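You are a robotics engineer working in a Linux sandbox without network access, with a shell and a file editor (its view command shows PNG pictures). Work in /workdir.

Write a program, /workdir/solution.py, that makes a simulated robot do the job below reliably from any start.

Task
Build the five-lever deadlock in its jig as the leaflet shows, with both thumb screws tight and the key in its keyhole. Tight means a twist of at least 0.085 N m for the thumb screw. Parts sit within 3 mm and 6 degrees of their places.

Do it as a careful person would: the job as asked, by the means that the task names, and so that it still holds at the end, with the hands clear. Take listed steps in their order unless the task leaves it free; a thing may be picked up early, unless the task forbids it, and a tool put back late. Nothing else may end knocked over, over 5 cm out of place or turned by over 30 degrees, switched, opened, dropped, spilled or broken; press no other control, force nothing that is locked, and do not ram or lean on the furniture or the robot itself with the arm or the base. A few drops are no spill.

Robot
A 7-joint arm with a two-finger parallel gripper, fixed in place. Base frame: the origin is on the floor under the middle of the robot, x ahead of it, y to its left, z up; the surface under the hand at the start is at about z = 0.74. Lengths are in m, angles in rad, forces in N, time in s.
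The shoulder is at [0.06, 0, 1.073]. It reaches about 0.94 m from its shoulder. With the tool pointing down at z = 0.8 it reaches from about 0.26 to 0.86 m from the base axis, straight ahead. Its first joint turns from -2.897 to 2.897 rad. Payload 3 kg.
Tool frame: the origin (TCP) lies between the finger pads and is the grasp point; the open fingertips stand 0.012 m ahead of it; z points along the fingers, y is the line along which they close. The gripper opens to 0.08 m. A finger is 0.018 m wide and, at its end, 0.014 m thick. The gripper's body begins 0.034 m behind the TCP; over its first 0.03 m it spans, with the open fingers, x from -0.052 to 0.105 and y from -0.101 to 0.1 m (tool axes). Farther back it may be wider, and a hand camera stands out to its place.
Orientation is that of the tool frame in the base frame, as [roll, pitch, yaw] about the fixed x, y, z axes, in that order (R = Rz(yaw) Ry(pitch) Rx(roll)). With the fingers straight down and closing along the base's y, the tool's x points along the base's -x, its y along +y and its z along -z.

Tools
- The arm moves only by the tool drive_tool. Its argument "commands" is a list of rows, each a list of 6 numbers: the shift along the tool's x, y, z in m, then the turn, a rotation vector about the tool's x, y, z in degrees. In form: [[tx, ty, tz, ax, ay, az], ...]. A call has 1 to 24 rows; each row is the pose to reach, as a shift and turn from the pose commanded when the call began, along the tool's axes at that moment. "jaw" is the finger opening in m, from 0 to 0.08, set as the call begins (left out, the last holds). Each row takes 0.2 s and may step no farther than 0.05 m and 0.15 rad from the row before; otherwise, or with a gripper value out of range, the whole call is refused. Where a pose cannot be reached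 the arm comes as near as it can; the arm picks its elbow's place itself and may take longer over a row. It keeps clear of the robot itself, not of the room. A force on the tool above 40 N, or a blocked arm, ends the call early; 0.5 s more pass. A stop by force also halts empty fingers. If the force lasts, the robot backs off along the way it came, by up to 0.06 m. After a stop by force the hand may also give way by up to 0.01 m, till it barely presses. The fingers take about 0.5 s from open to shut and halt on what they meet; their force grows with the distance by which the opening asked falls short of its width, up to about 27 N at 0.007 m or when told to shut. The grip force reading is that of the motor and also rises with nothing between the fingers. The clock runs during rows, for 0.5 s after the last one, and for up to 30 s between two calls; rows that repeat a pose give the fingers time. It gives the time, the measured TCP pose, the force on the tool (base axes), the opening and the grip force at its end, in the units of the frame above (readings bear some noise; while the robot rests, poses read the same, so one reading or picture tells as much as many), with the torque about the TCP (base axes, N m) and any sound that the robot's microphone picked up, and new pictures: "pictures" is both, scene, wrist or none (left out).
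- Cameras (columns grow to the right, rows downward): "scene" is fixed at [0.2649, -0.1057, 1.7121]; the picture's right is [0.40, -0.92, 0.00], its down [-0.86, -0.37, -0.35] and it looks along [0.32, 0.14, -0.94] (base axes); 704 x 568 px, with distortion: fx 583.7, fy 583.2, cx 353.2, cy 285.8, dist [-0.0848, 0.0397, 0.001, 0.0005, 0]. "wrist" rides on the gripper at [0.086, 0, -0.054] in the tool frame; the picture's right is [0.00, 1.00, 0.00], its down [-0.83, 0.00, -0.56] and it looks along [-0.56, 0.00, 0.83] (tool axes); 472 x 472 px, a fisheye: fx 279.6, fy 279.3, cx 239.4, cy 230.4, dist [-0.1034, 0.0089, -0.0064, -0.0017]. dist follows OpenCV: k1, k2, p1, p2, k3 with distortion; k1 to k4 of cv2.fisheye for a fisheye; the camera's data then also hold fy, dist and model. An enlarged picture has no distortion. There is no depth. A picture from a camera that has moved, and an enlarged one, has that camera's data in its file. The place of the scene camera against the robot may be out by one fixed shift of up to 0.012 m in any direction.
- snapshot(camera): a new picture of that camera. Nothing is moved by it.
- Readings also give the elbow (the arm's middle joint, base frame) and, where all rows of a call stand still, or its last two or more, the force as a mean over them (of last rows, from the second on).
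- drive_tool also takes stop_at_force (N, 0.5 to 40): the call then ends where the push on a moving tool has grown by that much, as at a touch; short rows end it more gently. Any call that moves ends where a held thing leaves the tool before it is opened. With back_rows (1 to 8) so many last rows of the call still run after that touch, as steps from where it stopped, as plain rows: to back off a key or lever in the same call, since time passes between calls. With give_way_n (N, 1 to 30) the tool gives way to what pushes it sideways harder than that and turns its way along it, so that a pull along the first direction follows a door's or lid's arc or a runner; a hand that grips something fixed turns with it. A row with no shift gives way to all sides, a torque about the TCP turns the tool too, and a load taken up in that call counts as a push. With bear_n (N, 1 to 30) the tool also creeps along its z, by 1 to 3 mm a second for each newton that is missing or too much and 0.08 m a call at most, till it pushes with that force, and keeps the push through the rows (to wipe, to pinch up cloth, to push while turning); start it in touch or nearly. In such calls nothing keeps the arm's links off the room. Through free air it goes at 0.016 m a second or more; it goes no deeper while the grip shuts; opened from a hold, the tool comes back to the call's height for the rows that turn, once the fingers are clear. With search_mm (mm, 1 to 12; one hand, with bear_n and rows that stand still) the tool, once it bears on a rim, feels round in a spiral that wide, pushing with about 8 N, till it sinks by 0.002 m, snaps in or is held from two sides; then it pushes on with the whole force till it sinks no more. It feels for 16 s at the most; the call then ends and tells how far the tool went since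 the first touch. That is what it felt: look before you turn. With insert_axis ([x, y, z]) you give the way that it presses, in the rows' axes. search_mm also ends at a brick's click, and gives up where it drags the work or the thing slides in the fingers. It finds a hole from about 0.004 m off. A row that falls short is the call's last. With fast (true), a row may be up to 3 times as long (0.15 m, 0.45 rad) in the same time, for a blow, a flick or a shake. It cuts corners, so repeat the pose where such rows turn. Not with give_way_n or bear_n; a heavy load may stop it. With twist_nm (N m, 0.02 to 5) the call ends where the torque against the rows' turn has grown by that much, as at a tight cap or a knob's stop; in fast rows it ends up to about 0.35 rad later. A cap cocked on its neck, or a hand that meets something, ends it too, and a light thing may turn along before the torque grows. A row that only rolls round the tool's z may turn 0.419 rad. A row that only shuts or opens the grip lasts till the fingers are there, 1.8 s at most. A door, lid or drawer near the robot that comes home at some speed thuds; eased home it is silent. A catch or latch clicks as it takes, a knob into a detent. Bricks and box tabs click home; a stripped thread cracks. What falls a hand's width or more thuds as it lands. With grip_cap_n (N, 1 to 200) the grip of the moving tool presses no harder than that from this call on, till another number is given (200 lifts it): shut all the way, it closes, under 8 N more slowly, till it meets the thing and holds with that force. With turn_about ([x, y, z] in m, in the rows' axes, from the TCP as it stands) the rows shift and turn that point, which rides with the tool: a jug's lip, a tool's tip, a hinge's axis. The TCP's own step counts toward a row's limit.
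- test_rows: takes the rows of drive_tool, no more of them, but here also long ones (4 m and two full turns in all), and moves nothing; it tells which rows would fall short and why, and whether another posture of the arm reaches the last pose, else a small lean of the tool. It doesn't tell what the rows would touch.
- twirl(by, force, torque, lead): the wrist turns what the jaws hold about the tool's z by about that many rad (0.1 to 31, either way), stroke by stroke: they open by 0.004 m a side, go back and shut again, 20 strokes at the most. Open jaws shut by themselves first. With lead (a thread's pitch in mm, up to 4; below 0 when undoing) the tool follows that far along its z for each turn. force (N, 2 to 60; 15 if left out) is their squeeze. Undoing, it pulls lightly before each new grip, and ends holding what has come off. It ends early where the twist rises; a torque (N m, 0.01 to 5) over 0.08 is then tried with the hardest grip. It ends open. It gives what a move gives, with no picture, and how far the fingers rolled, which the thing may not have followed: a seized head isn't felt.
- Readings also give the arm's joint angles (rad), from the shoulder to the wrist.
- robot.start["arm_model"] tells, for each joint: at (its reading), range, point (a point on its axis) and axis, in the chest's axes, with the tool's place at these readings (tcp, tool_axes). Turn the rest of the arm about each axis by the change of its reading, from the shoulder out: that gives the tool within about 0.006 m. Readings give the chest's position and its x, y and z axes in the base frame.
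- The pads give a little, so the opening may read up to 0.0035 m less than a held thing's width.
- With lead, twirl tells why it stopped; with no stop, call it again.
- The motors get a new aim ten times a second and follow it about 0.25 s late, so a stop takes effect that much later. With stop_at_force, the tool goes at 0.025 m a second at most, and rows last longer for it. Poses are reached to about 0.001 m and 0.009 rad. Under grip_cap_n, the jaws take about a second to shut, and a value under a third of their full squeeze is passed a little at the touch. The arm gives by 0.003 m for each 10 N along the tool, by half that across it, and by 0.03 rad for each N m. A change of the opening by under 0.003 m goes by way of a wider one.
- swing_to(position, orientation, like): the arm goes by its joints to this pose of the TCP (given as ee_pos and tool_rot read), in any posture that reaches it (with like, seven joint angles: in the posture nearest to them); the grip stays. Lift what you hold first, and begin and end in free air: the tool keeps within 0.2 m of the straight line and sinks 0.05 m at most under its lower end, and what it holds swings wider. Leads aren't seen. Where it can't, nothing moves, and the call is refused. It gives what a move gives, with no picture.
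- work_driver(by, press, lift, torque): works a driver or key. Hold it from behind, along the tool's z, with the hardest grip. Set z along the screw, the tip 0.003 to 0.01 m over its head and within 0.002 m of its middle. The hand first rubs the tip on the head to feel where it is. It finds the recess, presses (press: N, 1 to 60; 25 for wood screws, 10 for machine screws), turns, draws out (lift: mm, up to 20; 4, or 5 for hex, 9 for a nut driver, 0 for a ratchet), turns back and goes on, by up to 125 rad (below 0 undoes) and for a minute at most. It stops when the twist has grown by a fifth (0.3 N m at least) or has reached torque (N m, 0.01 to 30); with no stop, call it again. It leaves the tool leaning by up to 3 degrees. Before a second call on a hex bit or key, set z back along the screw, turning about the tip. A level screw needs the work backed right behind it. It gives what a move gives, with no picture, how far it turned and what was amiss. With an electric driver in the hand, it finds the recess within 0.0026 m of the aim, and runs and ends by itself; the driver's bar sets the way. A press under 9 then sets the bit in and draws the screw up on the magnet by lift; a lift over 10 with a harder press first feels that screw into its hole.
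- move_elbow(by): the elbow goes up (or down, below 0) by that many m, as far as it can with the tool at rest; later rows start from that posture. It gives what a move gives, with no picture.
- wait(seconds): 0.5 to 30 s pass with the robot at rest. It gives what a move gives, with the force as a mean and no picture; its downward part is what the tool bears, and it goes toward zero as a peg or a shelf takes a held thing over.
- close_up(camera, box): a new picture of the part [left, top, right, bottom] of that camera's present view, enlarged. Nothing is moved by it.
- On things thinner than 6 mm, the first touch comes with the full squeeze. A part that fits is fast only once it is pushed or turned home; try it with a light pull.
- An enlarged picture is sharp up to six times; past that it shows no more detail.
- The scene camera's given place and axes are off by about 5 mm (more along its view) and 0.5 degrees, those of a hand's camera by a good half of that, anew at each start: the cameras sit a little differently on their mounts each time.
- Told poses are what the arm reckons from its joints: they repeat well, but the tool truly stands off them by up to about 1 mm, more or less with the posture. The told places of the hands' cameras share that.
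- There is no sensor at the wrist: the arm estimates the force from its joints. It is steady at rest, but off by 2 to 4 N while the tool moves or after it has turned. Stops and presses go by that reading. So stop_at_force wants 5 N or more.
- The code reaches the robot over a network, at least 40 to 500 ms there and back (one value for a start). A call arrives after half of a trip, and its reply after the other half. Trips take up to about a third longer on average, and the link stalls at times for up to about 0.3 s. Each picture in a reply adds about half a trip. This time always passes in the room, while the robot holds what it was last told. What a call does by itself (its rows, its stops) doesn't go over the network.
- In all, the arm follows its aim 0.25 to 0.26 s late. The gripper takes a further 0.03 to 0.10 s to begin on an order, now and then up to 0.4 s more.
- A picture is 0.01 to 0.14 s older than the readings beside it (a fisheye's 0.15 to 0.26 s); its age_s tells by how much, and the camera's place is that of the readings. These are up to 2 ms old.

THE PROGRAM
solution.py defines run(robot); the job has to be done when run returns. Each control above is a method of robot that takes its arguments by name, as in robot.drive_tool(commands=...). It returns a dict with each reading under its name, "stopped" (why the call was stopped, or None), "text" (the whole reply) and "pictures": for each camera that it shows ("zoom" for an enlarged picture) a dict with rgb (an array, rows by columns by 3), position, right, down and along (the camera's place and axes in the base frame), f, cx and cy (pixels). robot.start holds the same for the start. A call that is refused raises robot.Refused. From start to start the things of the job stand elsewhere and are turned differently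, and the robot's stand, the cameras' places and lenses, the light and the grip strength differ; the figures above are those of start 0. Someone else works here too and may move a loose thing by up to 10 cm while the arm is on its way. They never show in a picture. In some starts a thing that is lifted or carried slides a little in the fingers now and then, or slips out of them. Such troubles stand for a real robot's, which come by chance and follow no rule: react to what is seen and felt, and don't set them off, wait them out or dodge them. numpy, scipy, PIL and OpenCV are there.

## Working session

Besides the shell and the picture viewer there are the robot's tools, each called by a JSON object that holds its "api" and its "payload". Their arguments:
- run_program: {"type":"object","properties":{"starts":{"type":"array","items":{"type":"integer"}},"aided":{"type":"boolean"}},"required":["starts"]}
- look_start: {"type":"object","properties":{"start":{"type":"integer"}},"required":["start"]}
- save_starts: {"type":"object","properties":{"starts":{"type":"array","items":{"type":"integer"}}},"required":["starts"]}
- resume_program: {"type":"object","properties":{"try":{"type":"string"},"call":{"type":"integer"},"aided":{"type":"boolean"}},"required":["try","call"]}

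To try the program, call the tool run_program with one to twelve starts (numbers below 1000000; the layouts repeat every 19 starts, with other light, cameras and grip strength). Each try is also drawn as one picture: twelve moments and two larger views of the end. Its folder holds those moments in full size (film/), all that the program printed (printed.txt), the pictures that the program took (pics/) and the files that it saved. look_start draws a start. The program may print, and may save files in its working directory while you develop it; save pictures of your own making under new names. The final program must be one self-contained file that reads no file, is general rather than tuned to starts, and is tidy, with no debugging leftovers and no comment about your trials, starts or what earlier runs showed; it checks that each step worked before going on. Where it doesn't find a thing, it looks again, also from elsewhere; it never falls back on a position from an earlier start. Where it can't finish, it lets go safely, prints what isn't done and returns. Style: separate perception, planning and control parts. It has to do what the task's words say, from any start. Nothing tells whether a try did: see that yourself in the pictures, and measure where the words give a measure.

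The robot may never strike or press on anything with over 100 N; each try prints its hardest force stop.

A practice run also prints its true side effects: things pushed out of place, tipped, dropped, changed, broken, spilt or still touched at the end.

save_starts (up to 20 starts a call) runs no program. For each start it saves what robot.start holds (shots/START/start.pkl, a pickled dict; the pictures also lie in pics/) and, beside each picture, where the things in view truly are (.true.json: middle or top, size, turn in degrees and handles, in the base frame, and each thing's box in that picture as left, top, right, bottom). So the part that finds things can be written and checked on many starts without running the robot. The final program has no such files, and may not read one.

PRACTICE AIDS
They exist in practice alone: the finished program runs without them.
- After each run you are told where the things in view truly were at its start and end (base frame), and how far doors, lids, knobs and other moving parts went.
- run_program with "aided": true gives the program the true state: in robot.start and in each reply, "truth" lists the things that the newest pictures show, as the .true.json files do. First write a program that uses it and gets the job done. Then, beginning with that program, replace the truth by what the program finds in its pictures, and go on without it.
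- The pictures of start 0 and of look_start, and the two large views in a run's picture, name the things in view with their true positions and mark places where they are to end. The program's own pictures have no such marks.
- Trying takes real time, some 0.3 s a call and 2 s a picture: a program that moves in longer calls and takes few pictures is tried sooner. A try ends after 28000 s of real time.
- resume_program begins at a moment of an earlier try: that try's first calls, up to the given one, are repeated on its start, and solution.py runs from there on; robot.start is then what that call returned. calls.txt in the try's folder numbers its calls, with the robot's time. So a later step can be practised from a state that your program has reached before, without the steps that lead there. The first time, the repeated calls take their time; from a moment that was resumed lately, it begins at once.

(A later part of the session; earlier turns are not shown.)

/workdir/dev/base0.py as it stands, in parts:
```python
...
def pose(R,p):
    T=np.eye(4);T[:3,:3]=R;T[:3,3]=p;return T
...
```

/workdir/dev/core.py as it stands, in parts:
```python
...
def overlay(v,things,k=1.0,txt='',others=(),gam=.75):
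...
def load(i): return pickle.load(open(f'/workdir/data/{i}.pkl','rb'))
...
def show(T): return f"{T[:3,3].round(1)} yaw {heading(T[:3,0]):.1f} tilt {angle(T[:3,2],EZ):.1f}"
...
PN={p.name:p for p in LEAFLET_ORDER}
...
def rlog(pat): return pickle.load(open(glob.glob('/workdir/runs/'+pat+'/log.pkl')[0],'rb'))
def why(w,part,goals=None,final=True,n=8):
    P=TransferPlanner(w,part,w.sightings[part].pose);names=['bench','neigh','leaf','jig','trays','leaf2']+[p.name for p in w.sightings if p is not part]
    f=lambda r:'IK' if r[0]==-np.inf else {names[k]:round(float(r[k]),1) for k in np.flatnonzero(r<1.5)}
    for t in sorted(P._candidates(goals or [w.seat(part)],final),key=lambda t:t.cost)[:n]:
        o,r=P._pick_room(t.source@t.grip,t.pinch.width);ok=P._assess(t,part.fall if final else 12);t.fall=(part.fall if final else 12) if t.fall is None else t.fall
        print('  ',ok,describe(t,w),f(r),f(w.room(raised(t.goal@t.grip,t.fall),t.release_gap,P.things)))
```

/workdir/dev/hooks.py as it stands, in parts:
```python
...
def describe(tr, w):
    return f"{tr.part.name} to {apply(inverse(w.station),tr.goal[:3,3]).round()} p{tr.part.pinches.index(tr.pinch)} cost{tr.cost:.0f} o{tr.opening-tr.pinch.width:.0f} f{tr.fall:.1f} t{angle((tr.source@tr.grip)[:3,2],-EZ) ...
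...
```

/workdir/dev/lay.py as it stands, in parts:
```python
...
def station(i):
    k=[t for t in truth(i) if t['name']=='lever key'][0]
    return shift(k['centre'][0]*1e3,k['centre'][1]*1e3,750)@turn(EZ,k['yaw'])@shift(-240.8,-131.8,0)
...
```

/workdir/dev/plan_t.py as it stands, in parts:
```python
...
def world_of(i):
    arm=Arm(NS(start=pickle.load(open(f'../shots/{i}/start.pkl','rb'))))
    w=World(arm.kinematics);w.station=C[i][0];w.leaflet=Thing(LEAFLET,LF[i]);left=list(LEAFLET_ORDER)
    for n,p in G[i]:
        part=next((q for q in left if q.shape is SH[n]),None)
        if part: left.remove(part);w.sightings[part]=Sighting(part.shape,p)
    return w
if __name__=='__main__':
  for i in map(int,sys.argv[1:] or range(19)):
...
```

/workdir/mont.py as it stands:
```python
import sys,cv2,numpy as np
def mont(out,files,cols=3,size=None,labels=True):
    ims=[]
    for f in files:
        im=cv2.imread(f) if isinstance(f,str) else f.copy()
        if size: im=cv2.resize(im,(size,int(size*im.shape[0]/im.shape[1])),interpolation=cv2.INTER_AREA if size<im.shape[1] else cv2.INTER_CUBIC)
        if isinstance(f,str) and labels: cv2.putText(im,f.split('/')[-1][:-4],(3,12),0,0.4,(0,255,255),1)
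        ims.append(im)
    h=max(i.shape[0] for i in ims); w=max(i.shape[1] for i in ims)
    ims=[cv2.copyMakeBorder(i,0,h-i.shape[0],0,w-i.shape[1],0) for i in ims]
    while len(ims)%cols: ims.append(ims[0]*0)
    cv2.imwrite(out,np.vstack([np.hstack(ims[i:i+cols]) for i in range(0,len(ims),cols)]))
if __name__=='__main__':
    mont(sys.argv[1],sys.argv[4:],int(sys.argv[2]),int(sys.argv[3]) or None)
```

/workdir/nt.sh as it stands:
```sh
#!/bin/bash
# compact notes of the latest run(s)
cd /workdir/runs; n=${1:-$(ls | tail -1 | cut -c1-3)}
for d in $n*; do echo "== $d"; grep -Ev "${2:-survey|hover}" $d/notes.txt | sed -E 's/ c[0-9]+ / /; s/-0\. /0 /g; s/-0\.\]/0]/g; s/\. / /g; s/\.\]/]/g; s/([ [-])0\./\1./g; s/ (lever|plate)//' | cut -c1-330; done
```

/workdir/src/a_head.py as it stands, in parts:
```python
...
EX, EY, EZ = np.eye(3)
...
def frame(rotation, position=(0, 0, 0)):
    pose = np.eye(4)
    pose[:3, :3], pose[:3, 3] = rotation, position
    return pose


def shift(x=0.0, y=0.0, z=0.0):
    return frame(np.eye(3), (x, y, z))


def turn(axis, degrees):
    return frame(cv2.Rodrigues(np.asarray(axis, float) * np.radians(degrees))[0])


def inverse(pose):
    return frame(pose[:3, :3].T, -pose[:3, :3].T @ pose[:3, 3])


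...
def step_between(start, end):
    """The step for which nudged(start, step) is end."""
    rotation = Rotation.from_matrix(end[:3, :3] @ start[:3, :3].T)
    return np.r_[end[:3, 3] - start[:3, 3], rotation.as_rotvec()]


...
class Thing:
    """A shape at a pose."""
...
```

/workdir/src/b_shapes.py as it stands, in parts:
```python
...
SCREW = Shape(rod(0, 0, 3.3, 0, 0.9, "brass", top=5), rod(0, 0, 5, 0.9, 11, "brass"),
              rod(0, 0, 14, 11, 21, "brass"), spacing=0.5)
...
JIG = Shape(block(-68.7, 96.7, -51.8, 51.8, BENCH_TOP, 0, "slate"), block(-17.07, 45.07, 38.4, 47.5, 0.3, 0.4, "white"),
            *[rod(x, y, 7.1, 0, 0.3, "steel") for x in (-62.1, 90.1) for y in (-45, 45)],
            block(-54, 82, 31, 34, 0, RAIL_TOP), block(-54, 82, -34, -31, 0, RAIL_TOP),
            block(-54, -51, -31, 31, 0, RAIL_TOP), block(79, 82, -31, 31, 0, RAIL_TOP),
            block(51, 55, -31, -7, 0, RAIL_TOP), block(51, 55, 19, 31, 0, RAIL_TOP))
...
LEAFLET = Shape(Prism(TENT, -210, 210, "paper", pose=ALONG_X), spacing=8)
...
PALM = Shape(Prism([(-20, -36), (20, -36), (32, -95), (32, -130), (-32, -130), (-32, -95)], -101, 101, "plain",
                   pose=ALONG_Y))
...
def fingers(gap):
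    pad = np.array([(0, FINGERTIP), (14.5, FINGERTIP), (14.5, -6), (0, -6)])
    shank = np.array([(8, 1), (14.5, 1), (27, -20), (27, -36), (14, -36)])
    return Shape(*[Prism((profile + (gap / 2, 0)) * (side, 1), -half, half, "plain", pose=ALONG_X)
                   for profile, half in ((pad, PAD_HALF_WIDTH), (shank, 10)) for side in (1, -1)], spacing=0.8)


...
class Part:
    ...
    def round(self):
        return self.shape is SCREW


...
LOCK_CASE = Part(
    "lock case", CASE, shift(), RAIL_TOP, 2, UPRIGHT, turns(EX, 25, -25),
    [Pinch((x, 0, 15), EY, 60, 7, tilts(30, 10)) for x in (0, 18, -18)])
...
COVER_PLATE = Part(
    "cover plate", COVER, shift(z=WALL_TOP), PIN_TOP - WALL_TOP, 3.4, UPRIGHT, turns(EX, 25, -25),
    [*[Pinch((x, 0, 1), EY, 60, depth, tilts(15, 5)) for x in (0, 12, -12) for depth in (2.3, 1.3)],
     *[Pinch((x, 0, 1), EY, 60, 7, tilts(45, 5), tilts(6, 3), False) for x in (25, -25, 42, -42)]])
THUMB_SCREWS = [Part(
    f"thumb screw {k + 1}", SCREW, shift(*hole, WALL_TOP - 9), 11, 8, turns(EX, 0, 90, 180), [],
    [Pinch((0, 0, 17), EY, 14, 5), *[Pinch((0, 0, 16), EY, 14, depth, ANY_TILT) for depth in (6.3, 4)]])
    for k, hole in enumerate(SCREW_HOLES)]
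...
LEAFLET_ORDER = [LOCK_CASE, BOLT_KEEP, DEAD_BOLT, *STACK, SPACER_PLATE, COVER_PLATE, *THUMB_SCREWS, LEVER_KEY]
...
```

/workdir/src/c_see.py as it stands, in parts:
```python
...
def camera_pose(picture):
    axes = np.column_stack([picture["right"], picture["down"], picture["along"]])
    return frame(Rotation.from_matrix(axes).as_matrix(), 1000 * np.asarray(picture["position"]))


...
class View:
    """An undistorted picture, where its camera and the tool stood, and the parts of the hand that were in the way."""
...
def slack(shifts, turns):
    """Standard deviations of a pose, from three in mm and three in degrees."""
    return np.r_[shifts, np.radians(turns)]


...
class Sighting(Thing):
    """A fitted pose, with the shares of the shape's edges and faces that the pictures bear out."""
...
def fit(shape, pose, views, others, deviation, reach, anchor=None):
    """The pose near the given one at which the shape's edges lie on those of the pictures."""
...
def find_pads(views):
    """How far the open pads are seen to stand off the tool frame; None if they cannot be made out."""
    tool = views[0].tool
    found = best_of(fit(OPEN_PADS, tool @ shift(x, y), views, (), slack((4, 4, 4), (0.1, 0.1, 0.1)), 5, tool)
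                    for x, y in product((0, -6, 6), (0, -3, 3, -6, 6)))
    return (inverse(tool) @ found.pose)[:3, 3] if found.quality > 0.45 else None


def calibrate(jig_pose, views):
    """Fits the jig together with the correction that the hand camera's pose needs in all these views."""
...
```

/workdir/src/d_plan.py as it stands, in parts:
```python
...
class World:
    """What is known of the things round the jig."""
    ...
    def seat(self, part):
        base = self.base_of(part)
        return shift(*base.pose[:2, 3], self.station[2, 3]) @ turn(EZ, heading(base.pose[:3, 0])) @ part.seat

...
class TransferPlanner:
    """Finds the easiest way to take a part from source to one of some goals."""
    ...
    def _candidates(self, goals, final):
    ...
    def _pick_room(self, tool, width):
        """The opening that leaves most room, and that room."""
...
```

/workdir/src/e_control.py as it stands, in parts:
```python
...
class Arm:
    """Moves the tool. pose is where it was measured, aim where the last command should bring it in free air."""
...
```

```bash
                    found = search(part, chart, world.scenery(), tumbled=tumbled)
                NOTE("survey " + part.name, found, chart.views_of(found.middle, 30)[:1], self)
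                if found.quality > self.LIKELY:
                    world.sightings[part] = found

    def views_of(self, point, radius, turned=0, distance=175):
        tools = plan_views(self.world, point, self.cameras.mount, turned, distance)
        views = []
        for tool in sorted(tools, key=lambda tool: separation(self.arm.pose, tool)[1]):
            self.travel(tool, gap=80)
            views.append(self.cameras.look(point, radius))
        return views

    def inspect(self, part, turned=0):
        """A close look from two sides at where the part is thought to be."""
        world, last = self.world, self.world.sightings[part]
        views = self.views_of(last.middle, part.shape.radius + 14, turned)
        if not views:
            return None
        chart = Chart(views, shift(*last.middle[:2], last.bottom), [part.shape.radius + 25] * 2)
        found = search(part, chart, world.scenery(part), [last.pose])
        found = fit(part.shape, found.pose, views, world.scenery(part), slack((2, 2, 2), (4, 4, 4)), 2)
        NOTE("inspect " + part.name, found, views, self)
        return found if found.quality > self.FOUND else None

    def look_around(self, part):
        """Searches within a hand's span of where the part was last seen."""
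        world = self.world
        middle = np.r_[world.sightings.pop(part).middle[:2], world.station[2, 3] - 4]
        views = self.views_of(middle, part.shape.radius + 105, distance=290)
        for uncovered in ([], [other for other in world.built if other.shape is not part.shape]) if views else ():
            chart = Chart(views, shift(*middle), [part.shape.radius + 115] * 2, world.cutouts(*uncovered))
            found = search(part, chart, world.scenery(), tumbled=True)
            NOTE("around " + part.name, found, chart.views, self)
            if found.quality > 0.4:
                world.sightings[part] = found
                return

    def locate(self, part):
        """Finds the part exactly, searching ever more widely if it is not where it was."""
        for widening, turned in enumerate((0, 30, -30, 60)):
            if widening == 1 and part in self.world.sightings:
                self.look_around(part)
            elif widening:
                self.survey(tumbled=widening > 1)
            found = part in self.world.sightings and self.inspect(part, turned)
            if found:
                self.world.sightings[part] = found
                return
        raise Trouble(f"the {part.name} cannot be found")


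class Fitter:
    """Handles the parts. While one is in the fingers, held is that part in the tool frame."""

    CLEARLY_SEEN = 0.35    # the share of a part's edges that a single view has to bear out
    TORQUE = 0.13          # N m, safely above the 0.085 that counts as tight
    THREAD_PITCH = 0.8

    def __init__(self, arm, cameras, world, travel):
        self.arm, self.cameras, self.world, self.travel = arm, cameras, world, travel
        self.transfer = self.held = None

    def check_hold(self):
        """Sees how the part sits in the fingers; gives how far it has slid since the last look."""
        part, before = self.transfer.part, self.held
        view = self.cameras.look(apply(self.arm.pose, before.middle), part.shape.radius + 8)
        found = find_in_hand(before, view, self.world.scenery(part))
        NOTE("in hand " + part.name, Sighting(part.shape, view.tool @ found.pose, found.edges, found.faces), [view], self, view.tool @ before.pose, view.tool)
        if found.edges < self.CLEARLY_SEEN:
            raise Mishap(f"the {part.name} does not sit in the fingers as it should")
        self.held = found
        return np.linalg.norm(found.pose[:3, 3] - before.pose[:3, 3])

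    def pick(self, transfer):
        arm, world, part = self.arm, self.world, transfer.part
        seen, up = world.sightings[part], approach(transfer.source @ transfer.grip)
        self.travel(shift(*30 * up) @ transfer.source @ transfer.grip, gap=transfer.opening)
        view = self.cameras.look(seen.middle, part.shape.radius + 8)
        now = fit(part.shape, seen.pose, [view], world.scenery(part), slack((2, 2, 0.1), (0.1, 0.1, 2)), 4)
        NOTE("hover " + part.name, now, [view], self, seen.pose, view.tool)
        if now.edges < self.CLEARLY_SEEN or np.linalg.norm(now.middle - seen.middle) > 3:
            raise Mishap(f"the {part.name} is no longer where it was")
        source = shift(*now.middle - seen.middle) @ transfer.source
        tool = source @ transfer.grip
        arm.move(shift(*20 * up) @ tool, rest=0)
        if arm.ease_to(shift(*3 * up) @ tool, 4) and arm.ease_to(tool, 1.2):
            arm.settle(tool, 0.6)
        if separation(arm.pose, tool)[0] > 2:
            raise Mishap(f"the fingers cannot get at the {part.name}")
        arm.relax()
        self.transfer, self.held = transfer, Thing(part.shape, inverse(arm.pose) @ source)
        arm.set_gap(0)
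        NOTE("gripped", None, [], self, tool)
        if abs(arm.gap - transfer.pinch.width + 1.2) > 3:
            raise Mishap(f"the fingers have missed the {part.name}")
        arm.move(shift(*25 * up) @ tool, stride=6, rest=2)
        self.check_hold()

    def let_go(self, pose):
        """Opens the fingers and draws them back. The part is expected to come to rest at pose."""
        arm, transfer = self.arm, self.transfer
        self.world.sightings[transfer.part] = Sighting(transfer.part.shape, pose)
        self.transfer = self.held = None
        arm.relax()
        arm.set_gap(max(transfer.release_gap, arm.gap + 6))
        arm.move(shift(*25 * approach(arm.aim)) @ arm.aim, stride=8, rest=0)

    def set_down(self, tool):
        """Carries the part to this tool pose, or till it rests on something above it, and lets go."""
        self.travel(raised(tool, 20), load=self.held, without=[self.transfer.part])
        self.arm.ease_to(tool)
        self.let_go(self.arm.pose @ self.held.pose)

    def set_aside(self, transfer):
        self.pick(transfer)
        self.set_down(raised(transfer.goal @ transfer.grip, transfer.fall - 0.5))

    def line_up(self):
        """The tool pose that seats the held part, by a picture from here of what it goes into."""
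        world, part = self.world, self.transfer.part
        base = world.base_of(part)
        view = self.cameras.look(base.middle, base.shape.radius + 5)
        others = [thing for thing in world.cutouts(part) if thing is not base]
        others.append(Thing(part.shape, view.tool @ self.held.pose))
        seen = fit(base.shape, base.pose, [view], others, slack((1.5, 1.5, 0.3), (0.1, 0.1, 0.4)), 3)
        NOTE("base", seen, [view], self, base.pose, view.tool)
        return seen.pose @ inverse(base.pose) @ self.transfer.goal @ inverse(self.held.pose)

    def insert(self, transfer):
        arm, world, part = self.arm, self.world, transfer.part
        self.pick(transfer)
        self.travel(raised(transfer.goal, part.entry + 8) @ inverse(self.held.pose), load=self.held, without=[part])
        self.check_hold()
        for nudge in (0, 0, 0.7, -0.7, 1.4, -1.4):
            tool = self.line_up()
            tool = shift(*nudge * unit(np.cross(tool[:3, 1], EZ))) @ tool
            fall = least_fall(world, tool, transfer.release_gap, world.obstacles(part), part.fall + 0.5)
            if fall is None:
                raise Mishap(f"the {part.name} sits too awkwardly in the fingers")
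            arm.ease_to(raised(tool, part.entry + 4), 4)
            arm.ease_to(raised(tool, part.entry + 1))
            arm.settle(raised(tool, part.entry + 1))
            NOTE("above", None, [], self, tool)
            arm.feel_way_to(raised(tool, fall))
            NOTE(f"down {fall:.1f} {arm.held_up}", None, [], self, tool)
            height = arm.pose[2, 3] - tool[2, 3]
            arm.relax()
            slid = self.check_hold()
            if height < part.fall + 0.7 and (slid < 1.2 or part.entry - height > 6 + slid):
                self.let_go(transfer.goal)
                return
            arm.move(raised(arm.aim, part.entry + 8 - height), stride=5, rest=2)
            self.check_hold()
        raise Mishap(f"the {part.name} does not go in")

    def recover(self):
        """After a mishap: a part still held goes back to where it came from, and the hand draws off."""
        arm, transfer = self.arm, self.transfer
        if transfer and arm.gap < 0.3 * transfer.pinch.width - 1:
            fallen = arm.pose @ self.held.pose
            self.world.sightings[transfer.part] = Sighting(transfer.part.shape, raised(fallen, transfer.source[2, 3] - fallen[2, 3]))
            self.transfer = self.held = None
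        if not self.transfer:
            arm.move(shift(*25 * approach(arm.aim)) @ arm.aim, stride=8)
        elif separation(arm.pose, transfer.source @ transfer.grip)[0] < 8:
            self.let_go(transfer.source)
        else:
            self.set_down(raised(transfer.source @ transfer.grip, 0.5))

    def tighten(self, screw):
        """Turns the screw down a few strokes at a time, till it withstands the torque twice running."""
        arm = self.arm
        tool = plan_twirl(self.world, screw)
        self.travel(raised(tool, 18), gap=24)
        withstood = 0
        for _ in range(14):
            centred = frame(tool_pose(tool[:3, 3], tool_yaw(arm.aim))[:3, :3], tool[:3, 3])
            arm.ease_to(raised(centred, 0.8))
            arm.settle(raised(centred, 0.8))
            rolled, reached = arm.twirl(7.8, self.TORQUE, self.THREAD_PITCH)
            NOTE(f"twirl {rolled} {reached}", None, [], self, tool)
            withstood = withstood + 1 if reached else 0
            if withstood == 2:
                break
        arm.move(raised(arm.aim, 25), stride=8)
        if withstood < 2:
            raise Mishap(f"the {screw.name} does not come tight")


class Job:
    TRIES = 8

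    def __init__(self, robot):
        self.arm = Arm(robot)
        self.cameras, self.world = Cameras(robot, self.arm), World(self.arm.kinematics)
        self.scout = Scout(self.arm, self.cameras, self.world)
        self.fitter = Fitter(self.arm, self.cameras, self.world, self.scout.travel)

    def plan(self, part):
        """The next step toward seating the part: it goes in, or it or a thing in its way is set aside."""
        world = self.world
        transfer = plan_insertion(world, part, world.sightings[part].pose)
        if transfer and not transfer.blockers:
            return self.fitter.insert, transfer
        for _ in range(3):
            mover = transfer.blockers[0] if transfer else part
            if mover is not part:
                self.scout.locate(mover)
            transfer = plan_parking(world, mover, mover is part)
            if not transfer:
                break
            if not transfer.blockers:
                return self.fitter.set_aside, transfer
        raise Trouble(f"the hand cannot get at the {mover.name}")

    def advance(self, part):
        """Looks at the part and takes the step that it needs; True once it needs none."""
        self.scout.tend_elbow()
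        self.scout.locate(part)
        if part.round and self.world.is_seated(part, part.fall):
            self.fitter.tighten(part)
            self.world.sightings[part] = Sighting(SCREW, self.world.seat(part))
            self.scout.locate(part)
            return self.world.is_seated(part)
        if self.world.is_seated(part):
            return True
        action, transfer = self.plan(part)
        action(transfer)
        return False

    def mount(self, part):
        for _ in range(self.TRIES):
            try:
                if self.advance(part):
                    NOTE("seat " + part.name, self.world.sightings[part], [], self, self.world.seat(part), self.world.station)
                    self.world.built.append(part)
                    return
            except Mishap as mishap:
                NOTE(f"MISHAP {mishap}")
                self.make_safe()
        raise Trouble(f"the {part.name} will not go in")

    def make_safe(self):
        for _ in range(3):
            with suppress(Mishap):
                self.fitter.recover()
                return
        raise Trouble("the hand cannot be got free")

    def build(self):
        self.scout.find_station()
        self.scout.calibrate()
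        self.scout.survey()
        for part in LEAFLET_ORDER:
            self.mount(part)
        self.scout.stand_back()


def run(robot):
    Job(robot).build()
''')
sub('a_head','from dataclasses','from contextlib import suppress\nfrom dataclasses')
sub('d_plan','''    def __init__(self, station, kinematics):
        self.station, self.kinematics = station, kinematics
        self.leaflet = Thing(LEAFLET, station @ shift(0, 170, BENCH_TOP))
''','''    def __init__(self, kinematics):
        self.kinematics = kinematics
        self.station = self.leaflet = None
''')
sub('dev/hooks.py','J = job.world.station if job.world else np.eye(4)','J = job.world.station if job.world.station is not None else np.eye(4)',"if r.get('stopped') and n != 'twirl'","if r.get('stopped') and 'asked for' not in r['stopped']","{r['stopped']} F","{r['stopped'][:140 if n=='twirl' else 70]} F")
open('dev/hooks.py','a').write('''
_mount = Job.mount
def _m(self, part):
    w, c, a = self.world, self.cameras, self.arm
    lens = {k: {**v, 'rgb': v['rgb'].shape} for k, v in c.lenses.items()}
    pickle.dump(dict(J=w.station, L=w.leaflet.pose, S={p.name: s.pose for p, s in w.sightings.items()}, B=[p.name for p in w.built], cam=(c.mount, c.told_mount, c.bench_colour), lens=lens, arm=(a.offset, a.aim), start={k: v for k, v in a.robot.start.items() if k not in ('pictures', 'truth')}), open(f's{LEAFLET_ORDER.index(part):02d}_{len(_LOG)}.pkl', 'wb'))
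    return _mount(self, part)
Job.mount = _m
''')
open('rs.sh','w').write('''#!/bin/bash
# ./rs.sh RUNDIRGLOB partIndex [extra.py]: build a solution that resumes at that part
cd /workdir; f=$(ls runs/$1/s$2_*.pkl); echo $f
python - $f > dev/_rs.py <<'X'
import sys,base64
print(f"""
import base64
_S = pickle.loads(base64.b64decode({base64.b64encode(open(sys.argv[1],'rb').read())!r}))
_init2 = Job.__init__
def _i2(self, robot):
    now = robot.start
    robot.start = dict(_S['start'], pictures={{k: dict(v, rgb=np.zeros(v['rgb'], 'u1')) for k, v in _S['lens'].items()}})
    _init2(self, robot); w, c, a = self.world, self.cameras, self.arm; PN = {{p.name: p for p in LEAFLET_ORDER}}
    a.offset = _S['arm'][0]; a._note(now if 'ee_pos' in now else robot.wait(seconds=.5)); a.aim = _S['arm'][1]
    c.mount, c.told_mount, c.bench_colour = _S['cam']
    w.station, w.leaflet = _S['J'], Thing(LEAFLET, _S['L']); w.built = [PN[k] for k in _S['B']]; w.sightings = {{PN[k]: Sighting(PN[k].shape, p) for k, p in _S['S'].items()}}
Job.__init__ = _i2
def _b(self):
    for part in LEAFLET_ORDER[len(self.world.built):_UNTIL]: self.mount(part)
    self.scout.stand_back()
Job.build = _b; _UNTIL = 99
""")
X
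./mk.sh dev/_rs.py $3
''')
sub('dev/core.py',"View(e['pic'],dX,bc,hand=","View(e['pic'],camera_pose(e['pic'])@dX,bc,T,hand=","w=World(J,Arm(NS(start=st)).kinematics);","w=World(Arm(NS(start=st)).kinematics);w.station=J;","P=TransferPlanner(w,part);","P=TransferPlanner(w,part,w.sightings[part].pose);","ok=P._assess(t,part.fall if final else 12)","ok=P._assess(t,part.fall if final else 12);t.fall=(part.fall if final else 12) if t.fall is None else t.fall")
sub('dev/plan_t.py','w=World(C[i][0],arm.kinematics);','w=World(arm.kinematics);w.station=C[i][0];','TransferPlanner(w,part).best([w.seat(part)],True)','plan_insertion(w,part,w.sightings[part].pose)','TransferPlanner(w,q).best(parking_poses(w,q),False)','plan_parking(w,q,q is part)')
E
chmod +x rs.sh; ./mk.sh; cd dev; (timeout 500 python plan_t.py 0 1 2 3 4 5 6 7 8 > p1.txt 2>&1 &  timeout 500 python plan_t.py 9 10 11 12 13 14 15 16 17 18 > p2.txt 2>&1; wait); cat p1.txt p2.txt
```

```text
0 | PARK thu2 p0 c0 o14 f0.0 t1/0 | 19s
1 | PARK blar p5 c14 o9 f2.0 t28/10 | PARK spae p5 c13 o14 f1.3 t21/5 | 25s
2 | PARK deat p8 c15 o14 f0.0 t31/30 | FAIL cover plate | 27s
3 | 11s
4 | PARK redr p5 c16 o5 f1.9 t28/10 | redr p2 c17 o14 f17.0 t0/0 | 14s
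5 | PARK whir p5 c15 o14 f4.7 t21/20 | PARK grer p5 c13 o14 f0.8 t28/5 | 16s
6 | PARK grer p0 c4 o14 f2.9 t0/0 | PARK redr p5 c14 o14 f3.5 t23/15 | redr p2 c17 o14 f17.0 t0/0 | PARK whir p5 c15 o14 f5.8 t20/25 | 19s
7 | PARK thu1 p0 c0 o14 f0.0 t0/0 | PARK grer p5 c15 o9 f0.9 t27/5 | PARK spae p5 c15 o14 f1.6 t6/5 | 33s
8 | PARK thu1 p1 c10 o14 f0.7 t20/20 | PARK deat p8 c13 o14 f0.0 t23/20 | PARK spae p5 c15 o14 f1.7 t21/20 | PARK cove p8 c23 o9 f9.9 t30/30 | PARK thu1 p1 c8 o14 f0.7 t0/0 | PARK thu1 p1 c7 o14 f0.7 t0/0 | PARK thu1 p1 c7 o14 f0.7 t0/0 | PARK thu1 p1 c7 o14 f0.7 t0/0 | PARK thu1 p1 c7 o14 f0.7 t0/0 | 130s
9 | PARK thu2 p0 c0 o14 f0.0 t0/0 | PARK grer p5 c13 o14 f1.2 t23/5 | 25s
10 | PARK thu1 p0 c0 o14 f0.0 t1/0 | PARK thu2 p0 c0 o14 f0.0 t1/0 | 30s
11 | PARK cove p6 c15 o14 f7.4 t20/20 | 17s
12 | 18s
13 | PARK thu2 p0 c0 o14 f0.0 t1/0 | PARK grer p5 c13 o14 f1.9 t28/10 | 23s
14 | PARK deat p0 c1 o14 f0.0 t6/5 | 12s
15 | PARK thu2 p0 c0 o14 f0.0 t1/0 | 22s
16 | PARK thu2 p0 c0 o14 f0.0 t1/0 | PARK thu1 p2 c15 o14 f0.0 t45/25 | PARK thu1 p1 c8 o14 f0.7 t0/0 | PARK thu1 p1 c7 o14 f0.7 t0/0 | PARK thu1 p1 c7 o14 f0.7 t0/0 | PARK thu1 p1 c7 o14 f0.7 t0/0 | 174s
17 | PARK thu1 p0 c0 o14 f0.0 t0/0 | PARK deat p3 c11 o14 f0.0 t14/20 | 29s
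18 | PARK deat p0 c1 o14 f0.0 t2/0 | 12s
```

```bash
cd /workdir/dev; cat > q.py <<'E'
from plan_t import *
def upto(i,part):
    w=world_of(i)
    for p in LEAFLET_ORDER[:LEAFLET_ORDER.index(part)]: w.sightings[p]=Sighting(p.shape,w.seat(p));w.built.append(p)
    return w
if __name__=='__main__':
    w=upto(2,COVER_PLATE);print(show(w.station),show(inverse(w.station)@w.sightings[COVER_PLATE].pose),show(w.sightings[COVER_PLATE].pose),show(inverse(w.station)@w.leaflet.pose))
    why(w,COVER_PLATE,n=3)
    P=TransferPlanner(w,COVER_PLATE,w.sightings[COVER_PLATE].pose);names=['bench','neigh','leaf','jig','trays','leaf2']+[p.name for p in w.sightings if p is not COVER_PLATE];R=[]
    for t in P._candidates([w.station@shift(0,-150,-10)],False):
        o,r=P._pick_room(t.source@t.grip,t.pinch.width)
        if r[0]>-99:R.append((r.min(),names[r.argmin()],describe(t,w)))
    for r in sorted(R)[-6:]: print(r)
    w=upto(8,THUMB_SCREWS[0]);s=THUMB_SCREWS[0];w.sightings[s]=Sighting(SCREW,w.station@shift(0,-150,-3)@turn(EX,90));why(w,s,n=6)
E
cp q.py upto.py; python q.py
```

```text
[406.7 592.5 750.8] yaw -45.0 tilt 0.0 [-179.8   91.5    8.4] yaw 9.0 tilt 0.4 [344.3 784.3 759.2] yaw -36.0 tilt 0.4 [-42.2 222.3 -10. ] yaw 2.1 tilt 0.0
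   False cover plate to [ 0.  0. 21.] p0 cost1 o14 f0.0 t0/0 y99/90  IK {}
   False cover plate to [ 0.  0. 21.] p0 cost1 o14 f0.0 t5/5 y99/90  IK {}
   False cover plate to [ 0.  0. 21.] p0 cost1 o14 f0.0 t5/5 y99/90  IK {}
(np.float64(0.9045910377550399), 'trays', 'cover plate to [  -0. -150.  -10.] p6 cost15 o-60 f0.0 t26/26 y100/91 ')
(np.float64(0.9045910377550399), 'trays', 'cover plate to [  -0. -150.  -10.] p6 cost17 o-60 f0.0 t26/26 y-80/-89 ')
(np.float64(0.9046485378908073), 'trays', 'cover plate to [  -0. -150.  -10.] p6 cost16 o-60 f0.0 t31/31 y101/92 ')
(np.float64(0.9046485378908073), 'trays', 'cover plate to [  -0. -150.  -10.] p6 cost18 o-60 f0.0 t31/31 y-79/-88 ')
(np.float64(0.9047080983237947), 'trays', 'cover plate to [  -0. -150.  -10.] p6 cost19 o-60 f0.0 t36/35 y-79/-88 ')
(np.float64(0.9047710963233158), 'trays', 'cover plate to [  -0. -150.  -10.] p6 cost20 o-60 f0.0 t41/40 y-79/-88 ')
   False thumb screw 1 to [-41.  22.  12.] p1 cost10 o14 f0.0 t45/45 y-0/30  IK IK
   False thumb screw 1 to [-41.  22.  12.] p1 cost10 o14 f0.0 t45/45 y-0/50  IK IK
   False thumb screw 1 to [-41.  22.  12.] p1 cost10 o14 f0.0 t45/45 y-0/10  IK IK
   False thumb screw 1 to [-41.  22.  12.] p1 cost10 o14 f0.0 t40/50 y0/30  IK IK
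   False thumb screw 1 to [-41.  22.  12.] p1 cost10 o14 f0.0 t50/40 y-0/30  IK IK
   False thumb screw 1 to [-41.  22.  12.] p1 cost10 o14 f0.0 t40/50 y0/50  IK IK
```

{"api": "run_program", "payload": {"starts": [22]}}

```text
start 22: the program ran to its end; ended at 4821 s after 1526 calls; force stops 0; side effects: none; picture: runs/016_start22/film.png
truly, at the start (base frame, m): lock case middle [0.512, 0.144, 0.76], turned -125.0 degrees; bolt keep middle [0.495, -0.034, 0.75], turned -37.0 degrees; dead bolt middle [0.626, 0.161, 0.757], turned 62.0 degrees; red lever middle [0.628, -0.249, 0.759], turned -90.0 degrees; white lever middle [0.568, -0.174, 0.759], turned -89.0 degrees; blue lever middle [0.69, -0.249, 0.759], turned -90.0 degrees; black lever middle [0.566, -0.249, 0.759], turned -90.0 degrees; green lever middle [0.622, -0.167, 0.759], turned -87.0 degrees; spacer plate middle [0.688, -0.173, 0.759], turned -90.0 degrees; cover plate middle [0.708, 0.166, 0.759], turned -90.0 degrees; lever key middle [0.736, -0.257, 0.784], turned -90.0 degrees; thumb screw middle [0.485, 0.05, 0.75], turned -50.0 degrees; thumb screw middle [0.646, 0.077, 0.758], turned 77.0 degrees; rivet middle [0.576, 0.295, 0.765], turned -90.0 degrees; rivet middle [0.624, 0.295, 0.765], turned -90.0 degrees
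truly, at the end (base frame, m): lock case middle [0.606, -0.018, 0.763], turned -91.0 degrees; bolt keep middle [0.606, -0.084, 0.76], turned -90.0 degrees; dead bolt middle [0.612, -0.033, 0.761], turned -91.0 degrees; cover plate middle [0.606, -0.018, 0.772], turned -91.0 degrees; lever key middle [0.588, -0.018, 0.786], turned -91.0 degrees; thumb screw middle [0.628, 0.023, 0.772], turned -123.0 degrees; thumb screw middle [0.584, -0.059, 0.772], turned 19.0 degrees; rivet middle [0.576, 0.295, 0.765], turned -90.0 degrees; rivet middle [0.624, 0.295, 0.765], turned -90.0 degrees; deadlock leaflet middle [0.893, -0.103, 0.873], turned -93.0 degrees; face cap middle [0.496, -0.364, 0.753], turned -90.0 degrees; detent ring middle [0.426, -0.352, 0.752], turned -90.0 degrees; locking bar middle [0.576, 0.343, 0.76], turned -90.0 degrees
sim 4821 s, cpu 93 s, 1526 calls
```

```bash
cd /workdir && ./nt.sh 016 "survey|hover|in hand|gripped|above|inspect|base|PLAN|twirl" | cut -c1-110; ./nt.sh 016 | grep twirl | sed -E 's/ F\[.*//; s/twirl //; s/ err//' | awk 'NR<=26 || NR%12==0' | paste - - ; ./nt.sh 016 | grep -c twirl
```

```text
== 016_start22
1 jig e0.74 f0.92 [-2.6 .2 -.2] y-.0 t0.0
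2 offset [-.8 1.5 .3] z 749.7
24 down .0 True err[.2 .7 5.3][.8 .1 0] F[-.7 -.8 2.9] gap 59.8
29 down .0 True err[.2 .7 5.5][.2 -.1 .1] F[2.2 .8 .6] gap 59.8
34 down .0 True err[-.3 .5 5.5][0 0 0] F[1.9 -1.1 1.2] gap 59.8
39 down .0 False err[0 -1.4 .7][0 0 .1] F[1.9 -5 1.6] gap 59.8
42 seat lock case e0.67 f0.99 d[-.7 .7 .1][0 .1 0]
51 down .0 False err[.8 .4 .8][.1 -.1 .1] F[3.3 3.7 1.9] gap 59.5
54 seat bolt keep e0.70 f0.91 d[-1.1 -.6 .6][.1 0 0]
63 down 11.3 False err[0 .1 12][-.1 -.2 0] F[-.9 1.1 -1.9] gap 19.2
66 seat dead bolt e0.62 f0.96 d[-1.5 -.4 .3][.7 .1 .2]
75 down 19.5 False err[.2 .3 20][-.4 -.1 -.1] F[3.9 -2.8 1.5] gap 22.7
79 MISHAP the red sits too awkwardly in the fingers
88 down 18.8 False err[.7 -.5 19.8][-.2 .2 -.2] F[1.9 -4.5 4.9] gap 22.7
93 down 19.0 True err[0 .4 20.9][.2 .4 -.1] F[.3 -1.8 4.2] gap 22.7
98 down 19.0 True err[0 .3 20.6][0 0 -.1] F[1.8 -3 6.7] gap 22.7
103 down 19.1 False err[0 -1.4 18.3][-.1 .2 0] F[.7 -1.7 -1.7] gap 22.7
106 seat red e0.77 f0.99 d[-.3 -.6 .7][1 .2 -.9]
115 down 17.0 False err[.4 -.3 17.9][.1 0 -.2] F[4 -1.6 2.7] gap 23.1
120 down 17.1 True err[-.2 0 18.7][-.1 0 .2] F[1.9 -1.9 4.9] gap 23.1
124 MISHAP the white sits too awkwardly in the fingers
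133 down 15.7 True err[-.1 .5 18.5][.4 .1 0] F[-.6 -1.7 8.2] gap 23.1
138 down 15.8 True err[0 .6 18.5][.1 .3 -.1] F[1.2 -1.1 7.7] gap 23.1
143 down 15.8 True err[.1 -.4 18.9][.2 .2 .1] F[1.6 -.7 2.9] gap 23.1
148 down 15.7 False err[.3 -.7 15.4][-.5 -.1 .2] F[2.9 -5.2 .4] gap 23.1
151 seat white e0.76 f0.95 d[-.7 -.1 1][.9 .3 .2]
160 down 14.4 True err[-.5 .2 16.1][.2 .1 -.2] F[-2.1 -2.6 4.9] gap 22.7
165 down 14.2 True err[-.7 -.5 16.3][.3 .2 -.1] F[-.8 -.5 5.3] gap 22.7
170 down 14.5 True err[-.2 .1 16][-.1 0 0] F[-.5 -2 6.9] gap 22.7
175 down 14.7 False err[-.1 .2 15.7][-.2 -.2 0] F[0 -3.8 2.4] gap 22.7
180 down 14.7 True err[.3 -.2 16.3][-.2 0 0] F[1.7 -1.5 6.1] gap 22.7
185 down 14.7 False err[-.2 -.7 14.9][.1 .2 -.3] F[-1.5 -2.7 3.2] gap 22.7
188 seat blue e0.78 f0.93 d[-.9 -.2 .8][.5 .1 1]
197 down 11.6 False err[.7 -1 12.2][-.1 .2 -.1] F[3.3 -3.6 2.8] gap 23.1
200 seat black e0.78 f0.98 d[-.4 -.2 .6][.8 0 .7]
209 down 9.0 False err[.4 -.4 10.2][0 -.3 0] F[1 -3.7 4.9] gap 23.1
214 down 9.1 True err[.2 .2 11.6][.1 .1 0] F[3.4 -1.6 6.9] gap 23.1
219 down 8.8 True err[.2 .3 11.4][.2 0 .1] F[1.3 -2.4 7.4] gap 23.1
224 down 9.1 False err[.1 -.6 10.2][.1 .1 .1] F[2.1 -2.7 5.1] gap 23.1
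227 seat green e0.74 f0.95 d[-.8 -.3 .6][.3 .2 .7]
236 down 7.4 False err[.8 -.4 8.5][.1 .1 -.2] F[2.4 -2.4 4] gap 22.7
241 down 7.5 True err[-.1 .3 9.2][0 -.1 -.1] F[-.4 -2.2 3] gap 22.7
245 MISHAP the spacer sits too awkwardly in the fingers
253 MISHAP the spacer sits too awkwardly in the fingers
262 down 5.9 True err[0 .4 9.4][.2 .1 -.1] F[.9 -3.4 4.8] gap 22.7
267 down 5.3 False err[.8 -1.4 5.3][.1 -.1 0] F[3.5 -2.6 -1.1] gap 22.7
270 seat spacer e0.72 f0.96 d[-.8 -.2 .6][.9 0 .6]
279 down .0 True err[.1 .1 5.8][-.2 .1 .1] F[.2 -1 3.2] gap 59.2
284 down .0 True err[.1 0 5.5][.2 0 .1] F[1.3 -3.1 2.7] gap 59.2
289 down .0 True err[.4 .5 5.9][0 -.1 0] F[.8 -1.2 6.4] gap 59.2
294 down .0 False err[.2 -.9 1.3][-.3 .1 -.1] F[.6 -2.8 2] gap 59.2
297 seat cover e0.80 f0.99 d[-.4 .6 .8][.1 0 0]
306 down 2.2 True err[0 -.5 5][0 -.1 0] F[2.8 -1.9 2.1] gap 12.9
323 MISHAP the thumb screw 1 does not come tight
339 MISHAP the thumb screw 1 does not come tight
355 MISHAP the thumb screw 1 does not come tight
372 seat thumb screw 1 e0.63 f0.89 d[1 -1.1 .1][-.1 .9 2.8]
381 down 2.2 True err[-.4 .5 5.1][0 .1 -.1] F[0 -.1 6.1] gap 12.9
398 MISHAP the thumb screw 2 does not come tight
406 seat thumb screw 2 e0.65 f0.92 d[.2 -1.7 .2][.1 1.2 1.1]
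415 down .0 False err[.1 .4 .6][-.1 -.1 -.2] F[-.5 -1.7 2.2] gap 3.8
418 seat key e0.70 f0.96 d[1 -1.6 .3][.3 0 -.5]
309 7.802 False[1.1 -2.3 -.3][-.3 -.1 -87.4]	310 7.802 False[3.2 -.9 .5][-.2 .2 -174.7]
311 7.802 False[.3 -2.3 -.5][.3 -.2 -81.8]	312 7.802 False[2.9 0 .5][-1 0 -169]
313 7.802 False[1.2 -2.7 .5][.1 .1 -76.4]	314 7.802 False[1.8 .3 1.1][-.3 -.3 -163.2]
315 7.802 False[.7 -2.6 .7][-.3 -.8 -70.5]	316 7.802 False[1.4 .1 .6][-.3 -.2 -157]
317 7.802 False[.5 -2.2 2][-.1 -.2 -63]	318 7.802 False[2.7 -3.1 .7][0 .2 29.4]
319 3.805 True[.5 -.5 .9][0 -.2 -131.9]	320 7.802 False[2.4 -.5 1.4][.6 0 141.1]
321 7.802 False[3 -3.8 1.5][.2 -.2 54]	322 7.802 False[2.9 -.9 1.4][-.4 0 146.8]
325 7.802 False[.6 -1.1 1][-.3 .1 -87.2]	326 7.802 False[1.9 -3.6 .5][.3 -.2 5.8]
327 7.802 False[-.6 -1.8 1][-.5 -.2 -81]	328 4.206 True[.2 -.8 .6][.1 .1 -92.2]
329 7.802 False[2.8 .5 .8][-.3 0 -178.5]	330 7.802 False[-1.2 -.5 .5][.4 -.1 -86.2]
331 7.802 False[2.8 .4 1.4][-.2 -.1 -172.3]	332 7.802 False[0 -2.4 1.7][-.7 -.3 -79.2]
333 7.802 False[2.2 .3 1.8][-.2 .2 -166.4]	334 7.802 False[.8 -2 1.3][-.3 .1 -72.1]
335 7.802 False[2.4 -2.9 1][-.4 .4 20.9]	336 4.032 True[.3 -1.1 .2][.3 -.1 -97.2]
348 7.802 False[.8 -.1 .7][0 .3 -125.8]	362 4.416 True[1.3 0 1.1][-.1 -.3 -148.8]
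387 7.802 False[2.8 -.7 -.4][-.5 .6 -168.5]	401 7.802 False[2.6 -.7 2.3][.5 0 -173.2]
75
```

```bash
cd /workdir/dev; cat >> core.py <<'E'
def sload(pat):
    S=pickle.load(open(sorted(glob.glob('/workdir/runs/'+pat))[-1],'rb'));w=World(Arm(NS(start=S['start'])).kinematics);w.station=S['J']
    w.leaflet=Thing(LEAFLET,S['L']);w.sightings={PN[k]:Sighting(PN[k].shape,p) for k,p in S['S'].items()};w.built=[PN[k] for k in S['B']]
    return w,S
@lru_cache(2)
def _rl(run): return rlog(run)[1],sload(run+'/s00*.pkl')[1],{int(l.split()[0]):int(l.split()[1][1:]) for l in open(glob.glob('/workdir/runs/'+run+'/notes.txt')[0])}
def nviews(run,note,count=1):
    "the last views taken before that note"
    L,S,N=_rl(run);out=[];gap=80
    for n,kw,r in L[:N[note]]:
        if isinstance(r,str): continue
        gap=r.get('finger_gap',gap/1e3)*1e3
        if n=='close_up' and kw['camera']=='wrist': out.append((r['pictures']['zoom'],gap))
    V=[]
    for p,g in out[-count:]:
        T=camera_pose(p)@inverse(S['cam'][1])@S['arm'][0];V.append(View(p,T@S['cam'][0],S['cam'][2],T,(Thing(fingers(round(g)),T),Thing(PALM,T))))
    return V
E
../nt.sh 016 zzz | sed -n '126,135p' | cut -c1-100; cat > q.py <<'E'
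from core import *
w,S=sload('016*/s04*');ims=[]
for n in (130,131,134):
    v=nviews('016*',n)[0];print(v.focus,v.centre,v.rgb.shape);ims.append(overlay(v,[w.sightings[LOCK_CASE]],1.1,str(n),gam=.6))
mont('../pics/a.png',ims,3)
E
python q.py
```

```text
125 inspect white e0.82 f0.95 [135.8 -38.2 8.9] y1.2 t0.3
126 PLAN white to [-27 7 8] p0 cost8 o14 f16.2 t0/0 y91/90
127 hover white e0.87 f0.96 d[.3 .5 0][0 0 .1]
128 gripped err[-.2 .3 -.3][.3 -.2 -.1] F[1.9 -1.3 1.4] gap 23.1
129 in hand white e0.81 f0.58 d[.9 -.6 0][-.8 -.3 .7]
130 in hand white e0.81 f0.80 d[.2 .1 -.1][-.3 .2 0]
131 base e0.60 f0.86 d[-.4 .8 -.2][0 0 .1]
132 above err[-.1 -.1 19.3][-.1 -.2 0] F[1.2 -1.6 1.3] gap 23.1
133 down 15.7 True err[-.1 .5 18.5][.4 .1 0] F[-.6 -1.7 8.2] gap 23.1
134 in hand white e0.83 f0.82 d[0 0 -.1][-.2 -.2 -.1]
493.3 [253.1  77. ] (472, 472, 3)
345.1 [215.6 187.4] (472, 472, 3)
493.3 [253.1  77. ] (472, 472, 3)
```

View /workdir/pics/a.png

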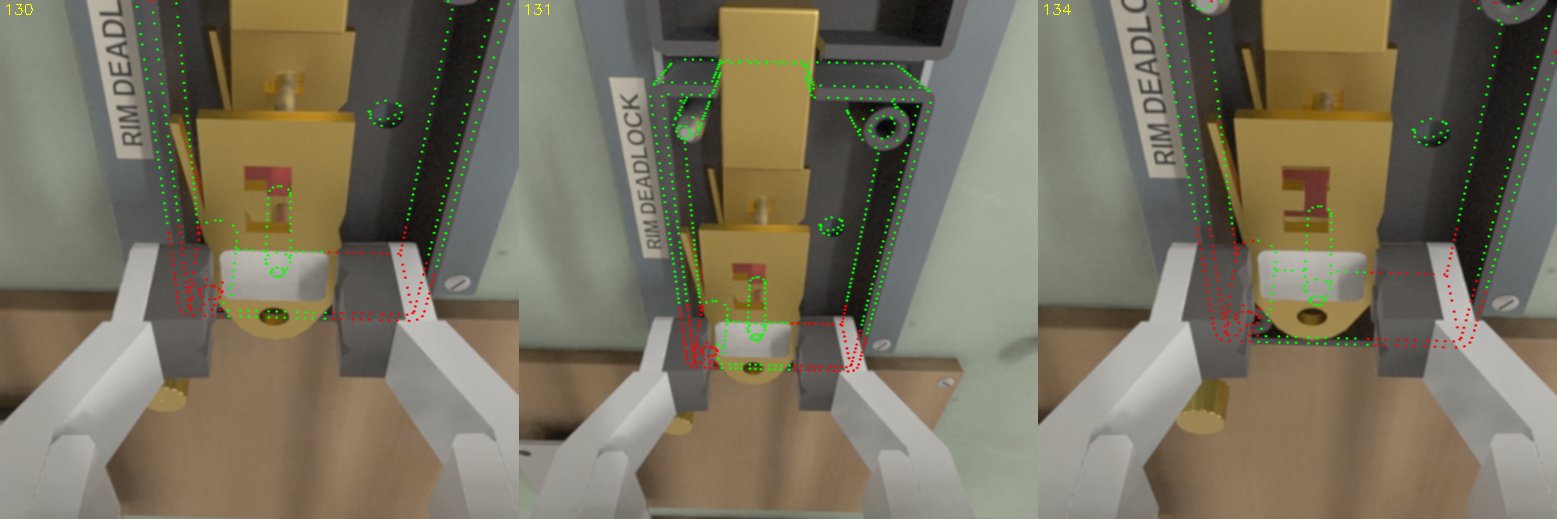

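```bash
cd /workdir/dev; cat > q.py <<'E'
from core import *
P=lambda r:frame(Rotation.from_euler("xyz", r["tool_rot"]).as_matrix(),1000*np.array(r['ee_pos']))
for run in ('016*','013*','015_start4','015_start6'):
    st,L=rlog(run);M0=inverse(P(st))@camera_pose(st['pictures']['wrist']);T=P(st);X=[]
    for n,kw,r in L:
        if 'ee_pos' in r: T=P(r)
        if n=='close_up' and kw['camera']=='wrist': s=step_between(M0,inverse(T)@camera_pose(r['pictures']['zoom']));X.append(np.r_[s[:3],np.degrees(s[3:])])
    X=np.array(X);print(run,M0[:3,3],X.mean(0),X.std(0))
print({k:v for k,v in st['pictures']['wrist'].items() if k!='rgb'},st['ee_pos'],st['tool_rot'])
r=[l for l in L if l[0]=='close_up'][3][2];print({k:v for k,v in r['pictures']['zoom'].items() if k!='rgb'},r.keys())
E
python q.py
```

```text
016* [ 85.99   0.96 -54.47] [-0.37 -0.69  0.04  0.1  -0.04  0.07] [0.67 0.53 0.23 0.07 0.05 0.03]
013* [ 87.2   -0.18 -54.4 ] [-0.48  0.2   0.06  0.04  0.01  0.04] [0.5  0.77 0.15 0.05 0.04 0.06]
015_start4 [ 87.5    0.07 -54.5 ] [-1.1   0.11  0.16  0.04  0.09  0.02] [0.92 0.67 0.15 0.09 0.12 0.03]
015_start6 [ 85.     0.47 -54.3 ] [ 1.   -0.44 -0.06  0.07  0.01 -0.04] [0.86 0.71 0.14 0.06 0.03 0.03]
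{'position': array([ 0.38, -0.15,  1.09]), 'right': array([-0.,  1.,  0.]), 'down': array([0.83, 0.  , 0.56]), 'along': array([ 0.56,  0.  , -0.83]), 'f': 279.6, 'cx': 239.4, 'cy': 230.4, 'fy': 279.3, 'dist': array([-0.1 ,  0.01, -0.01, -0.  ]), 'model': 'fisheye', 'age_s': 0.221} [0.4602, -0.1534, 1.0375] [3.141, 0.0, -3.14]
{'position': array([0.53, 0.25, 0.96]), 'right': array([ 0.95,  0.31, -0.  ]), 'down': array([ 0.26, -0.79,  0.56]), 'along': array([ 0.17, -0.53, -0.83]), 'f': 449.9, 'cx': 236.8, 'cy': 344.7, 'age_s': 0.23} dict_keys(['stopped', 'text', '1.61 times; it has an f, cx and cy of its own', 'truth', 'pictures'])
```

```bash
cd /workdir/dev; cat > q.py <<'E'
from core import *
P=lambda r:frame(Rotation.from_euler("xyz", r["tool_rot"]).as_matrix(),1000*np.array(r['ee_pos']))
for n_ in (22,4,6):
    st,L=rlog(f'015_start{n_}');D=pickle.load(open(f'../runs/015_start{n_}/x2.pkl','rb'));M0=inverse(P(st))@camera_pose(st['pictures']['wrist']);T=P(st);E=[]
    M=frame(M0[:3,:3],(86,0,-54.4))
    for n,kw,r in L:
        if 'ee_pos' in r: T=P(r)
        if n=='close_up' and kw['camera']=='wrist': E.append((T,r['pictures']['zoom']))
    if n_==22: print(np.array([camera_pose(p)[:3,3]-(T@M)[:3,3] for T,p in E[7:21]]).T)
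    for mode in 'pic','ee':
        tool=lambda T,p:T if mode=='ee' else camera_pose(p)@inverse(M)
        def V(e,m,hand=True):
            T=tool(*e);return View(e[1],T@m,D['bc'],T,(Thing(fingers(80),T),Thing(PALM,T)) if hand else ())
        m=shift(*-find_pads([V(e,M,False) for e in E[19:21]]))@M
        jv=[V(e,m) for e in E[7:19]];J=fit(JIG,D['J'],jv[6:7],(),slack((15,15,.1),(.01,.01,2)),30).pose
        jig,c=calibrate(J,jv);m=m@c;o=find_pads([V(e,m,False) for e in E[19:21]])
        R=np.array([fit(JIG,jig.pose,[v],(),slack((2,2,.01),(.01,.01,.5)),3).pose[:2,3]-jig.pose[:2,3] for v in jv])
        print(n_,mode,f'{jig.edges:.3f}',show(jig.pose),'offset',o,'sd',R.std(0))
E
python q.py
```

```text
[[ 0.52  0.27 -0.24  0.04  0.24 -0.15 -0.04  0.6   0.24  0.4  -0.01  0.2  -0.01 -0.01]
 [ 0.96  0.57  1.14  1.33  1.13  1.05  0.71  1.47  0.9   0.87  0.97  1.19  0.88  0.88]
 [-0.07  0.    0.13  0.   -0.5  -0.24  0.14  0.26  0.1  -0.1   0.14  0.04 -0.07 -0.07]]
22 pic 0.717 [606.5 -16.8 749.4] yaw -90.0 tilt 0.0 offset [-0.82  0.61  0.57] sd [0.19 0.22]
22 ee 0.712 [606.1 -18.2 749.8] yaw -90.0 tilt 0.0 offset [-0.46  0.24  0.29] sd [0.12 0.37]
4 pic 0.675 [334.7 592.7 748.8] yaw -44.8 tilt 0.0 offset [-0.32  0.28  1.2 ] sd [0.31 0.18]
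4 ee 0.699 [335.2 592.6 749. ] yaw -44.8 tilt 0.0 offset [-0.36  0.34  1.38] sd [0.18 0.18]
6 pic 0.693 [556.8 182.9 749. ] yaw -89.6 tilt 0.0 offset [-0.71  0.74  1.19] sd [0.13 0.17]
6 ee 0.685 [555.8 182.3 749.1] yaw -89.6 tilt 0.0 offset [-0.43  0.56  1.22] sd [0.17 0.15]
```

```bash
cd /workdir/dev; python - <<'E'
s=open('q.py').read()
s=s.replace("for mode in 'pic','ee':","for mode in -.5,.5:").replace("T if mode=='ee' else","T if 1 else").replace("return View(e[1],","return View(dict(e[1],cx=e[1]['cx']+mode,cy=e[1]['cy']+mode),").replace("if n_==22: print","if 0: print")
exec(s)
E
```

```text
22 -0.5 0.711 [606.1 -18.4 750.1] yaw -90.0 tilt 0.0 offset [-0.09  0.07  0.17] sd [0.14 0.37]
22 0.5 0.710 [606.1 -18.1 749.6] yaw -90.0 tilt 0.0 offset [-0.61  0.46  0.28] sd [0.13 0.37]
4 -0.5 0.701 [335.2 592.6 749.2] yaw -44.8 tilt 0.0 offset [-0.2   0.09  1.39] sd [0.17 0.17]
4 0.5 0.696 [335.2 592.6 748.9] yaw -44.8 tilt 0.0 offset [-0.52  0.58  1.35] sd [0.18 0.18]
6 -0.5 0.684 [555.8 182.3 749.2] yaw -89.6 tilt 0.0 offset [-0.27  0.32  1.24] sd [0.17 0.16]
6 0.5 0.684 [555.8 182.3 748.9] yaw -89.7 tilt 0.0 offset [-0.59  0.81  1.2 ] sd [0.17 0.15]
```

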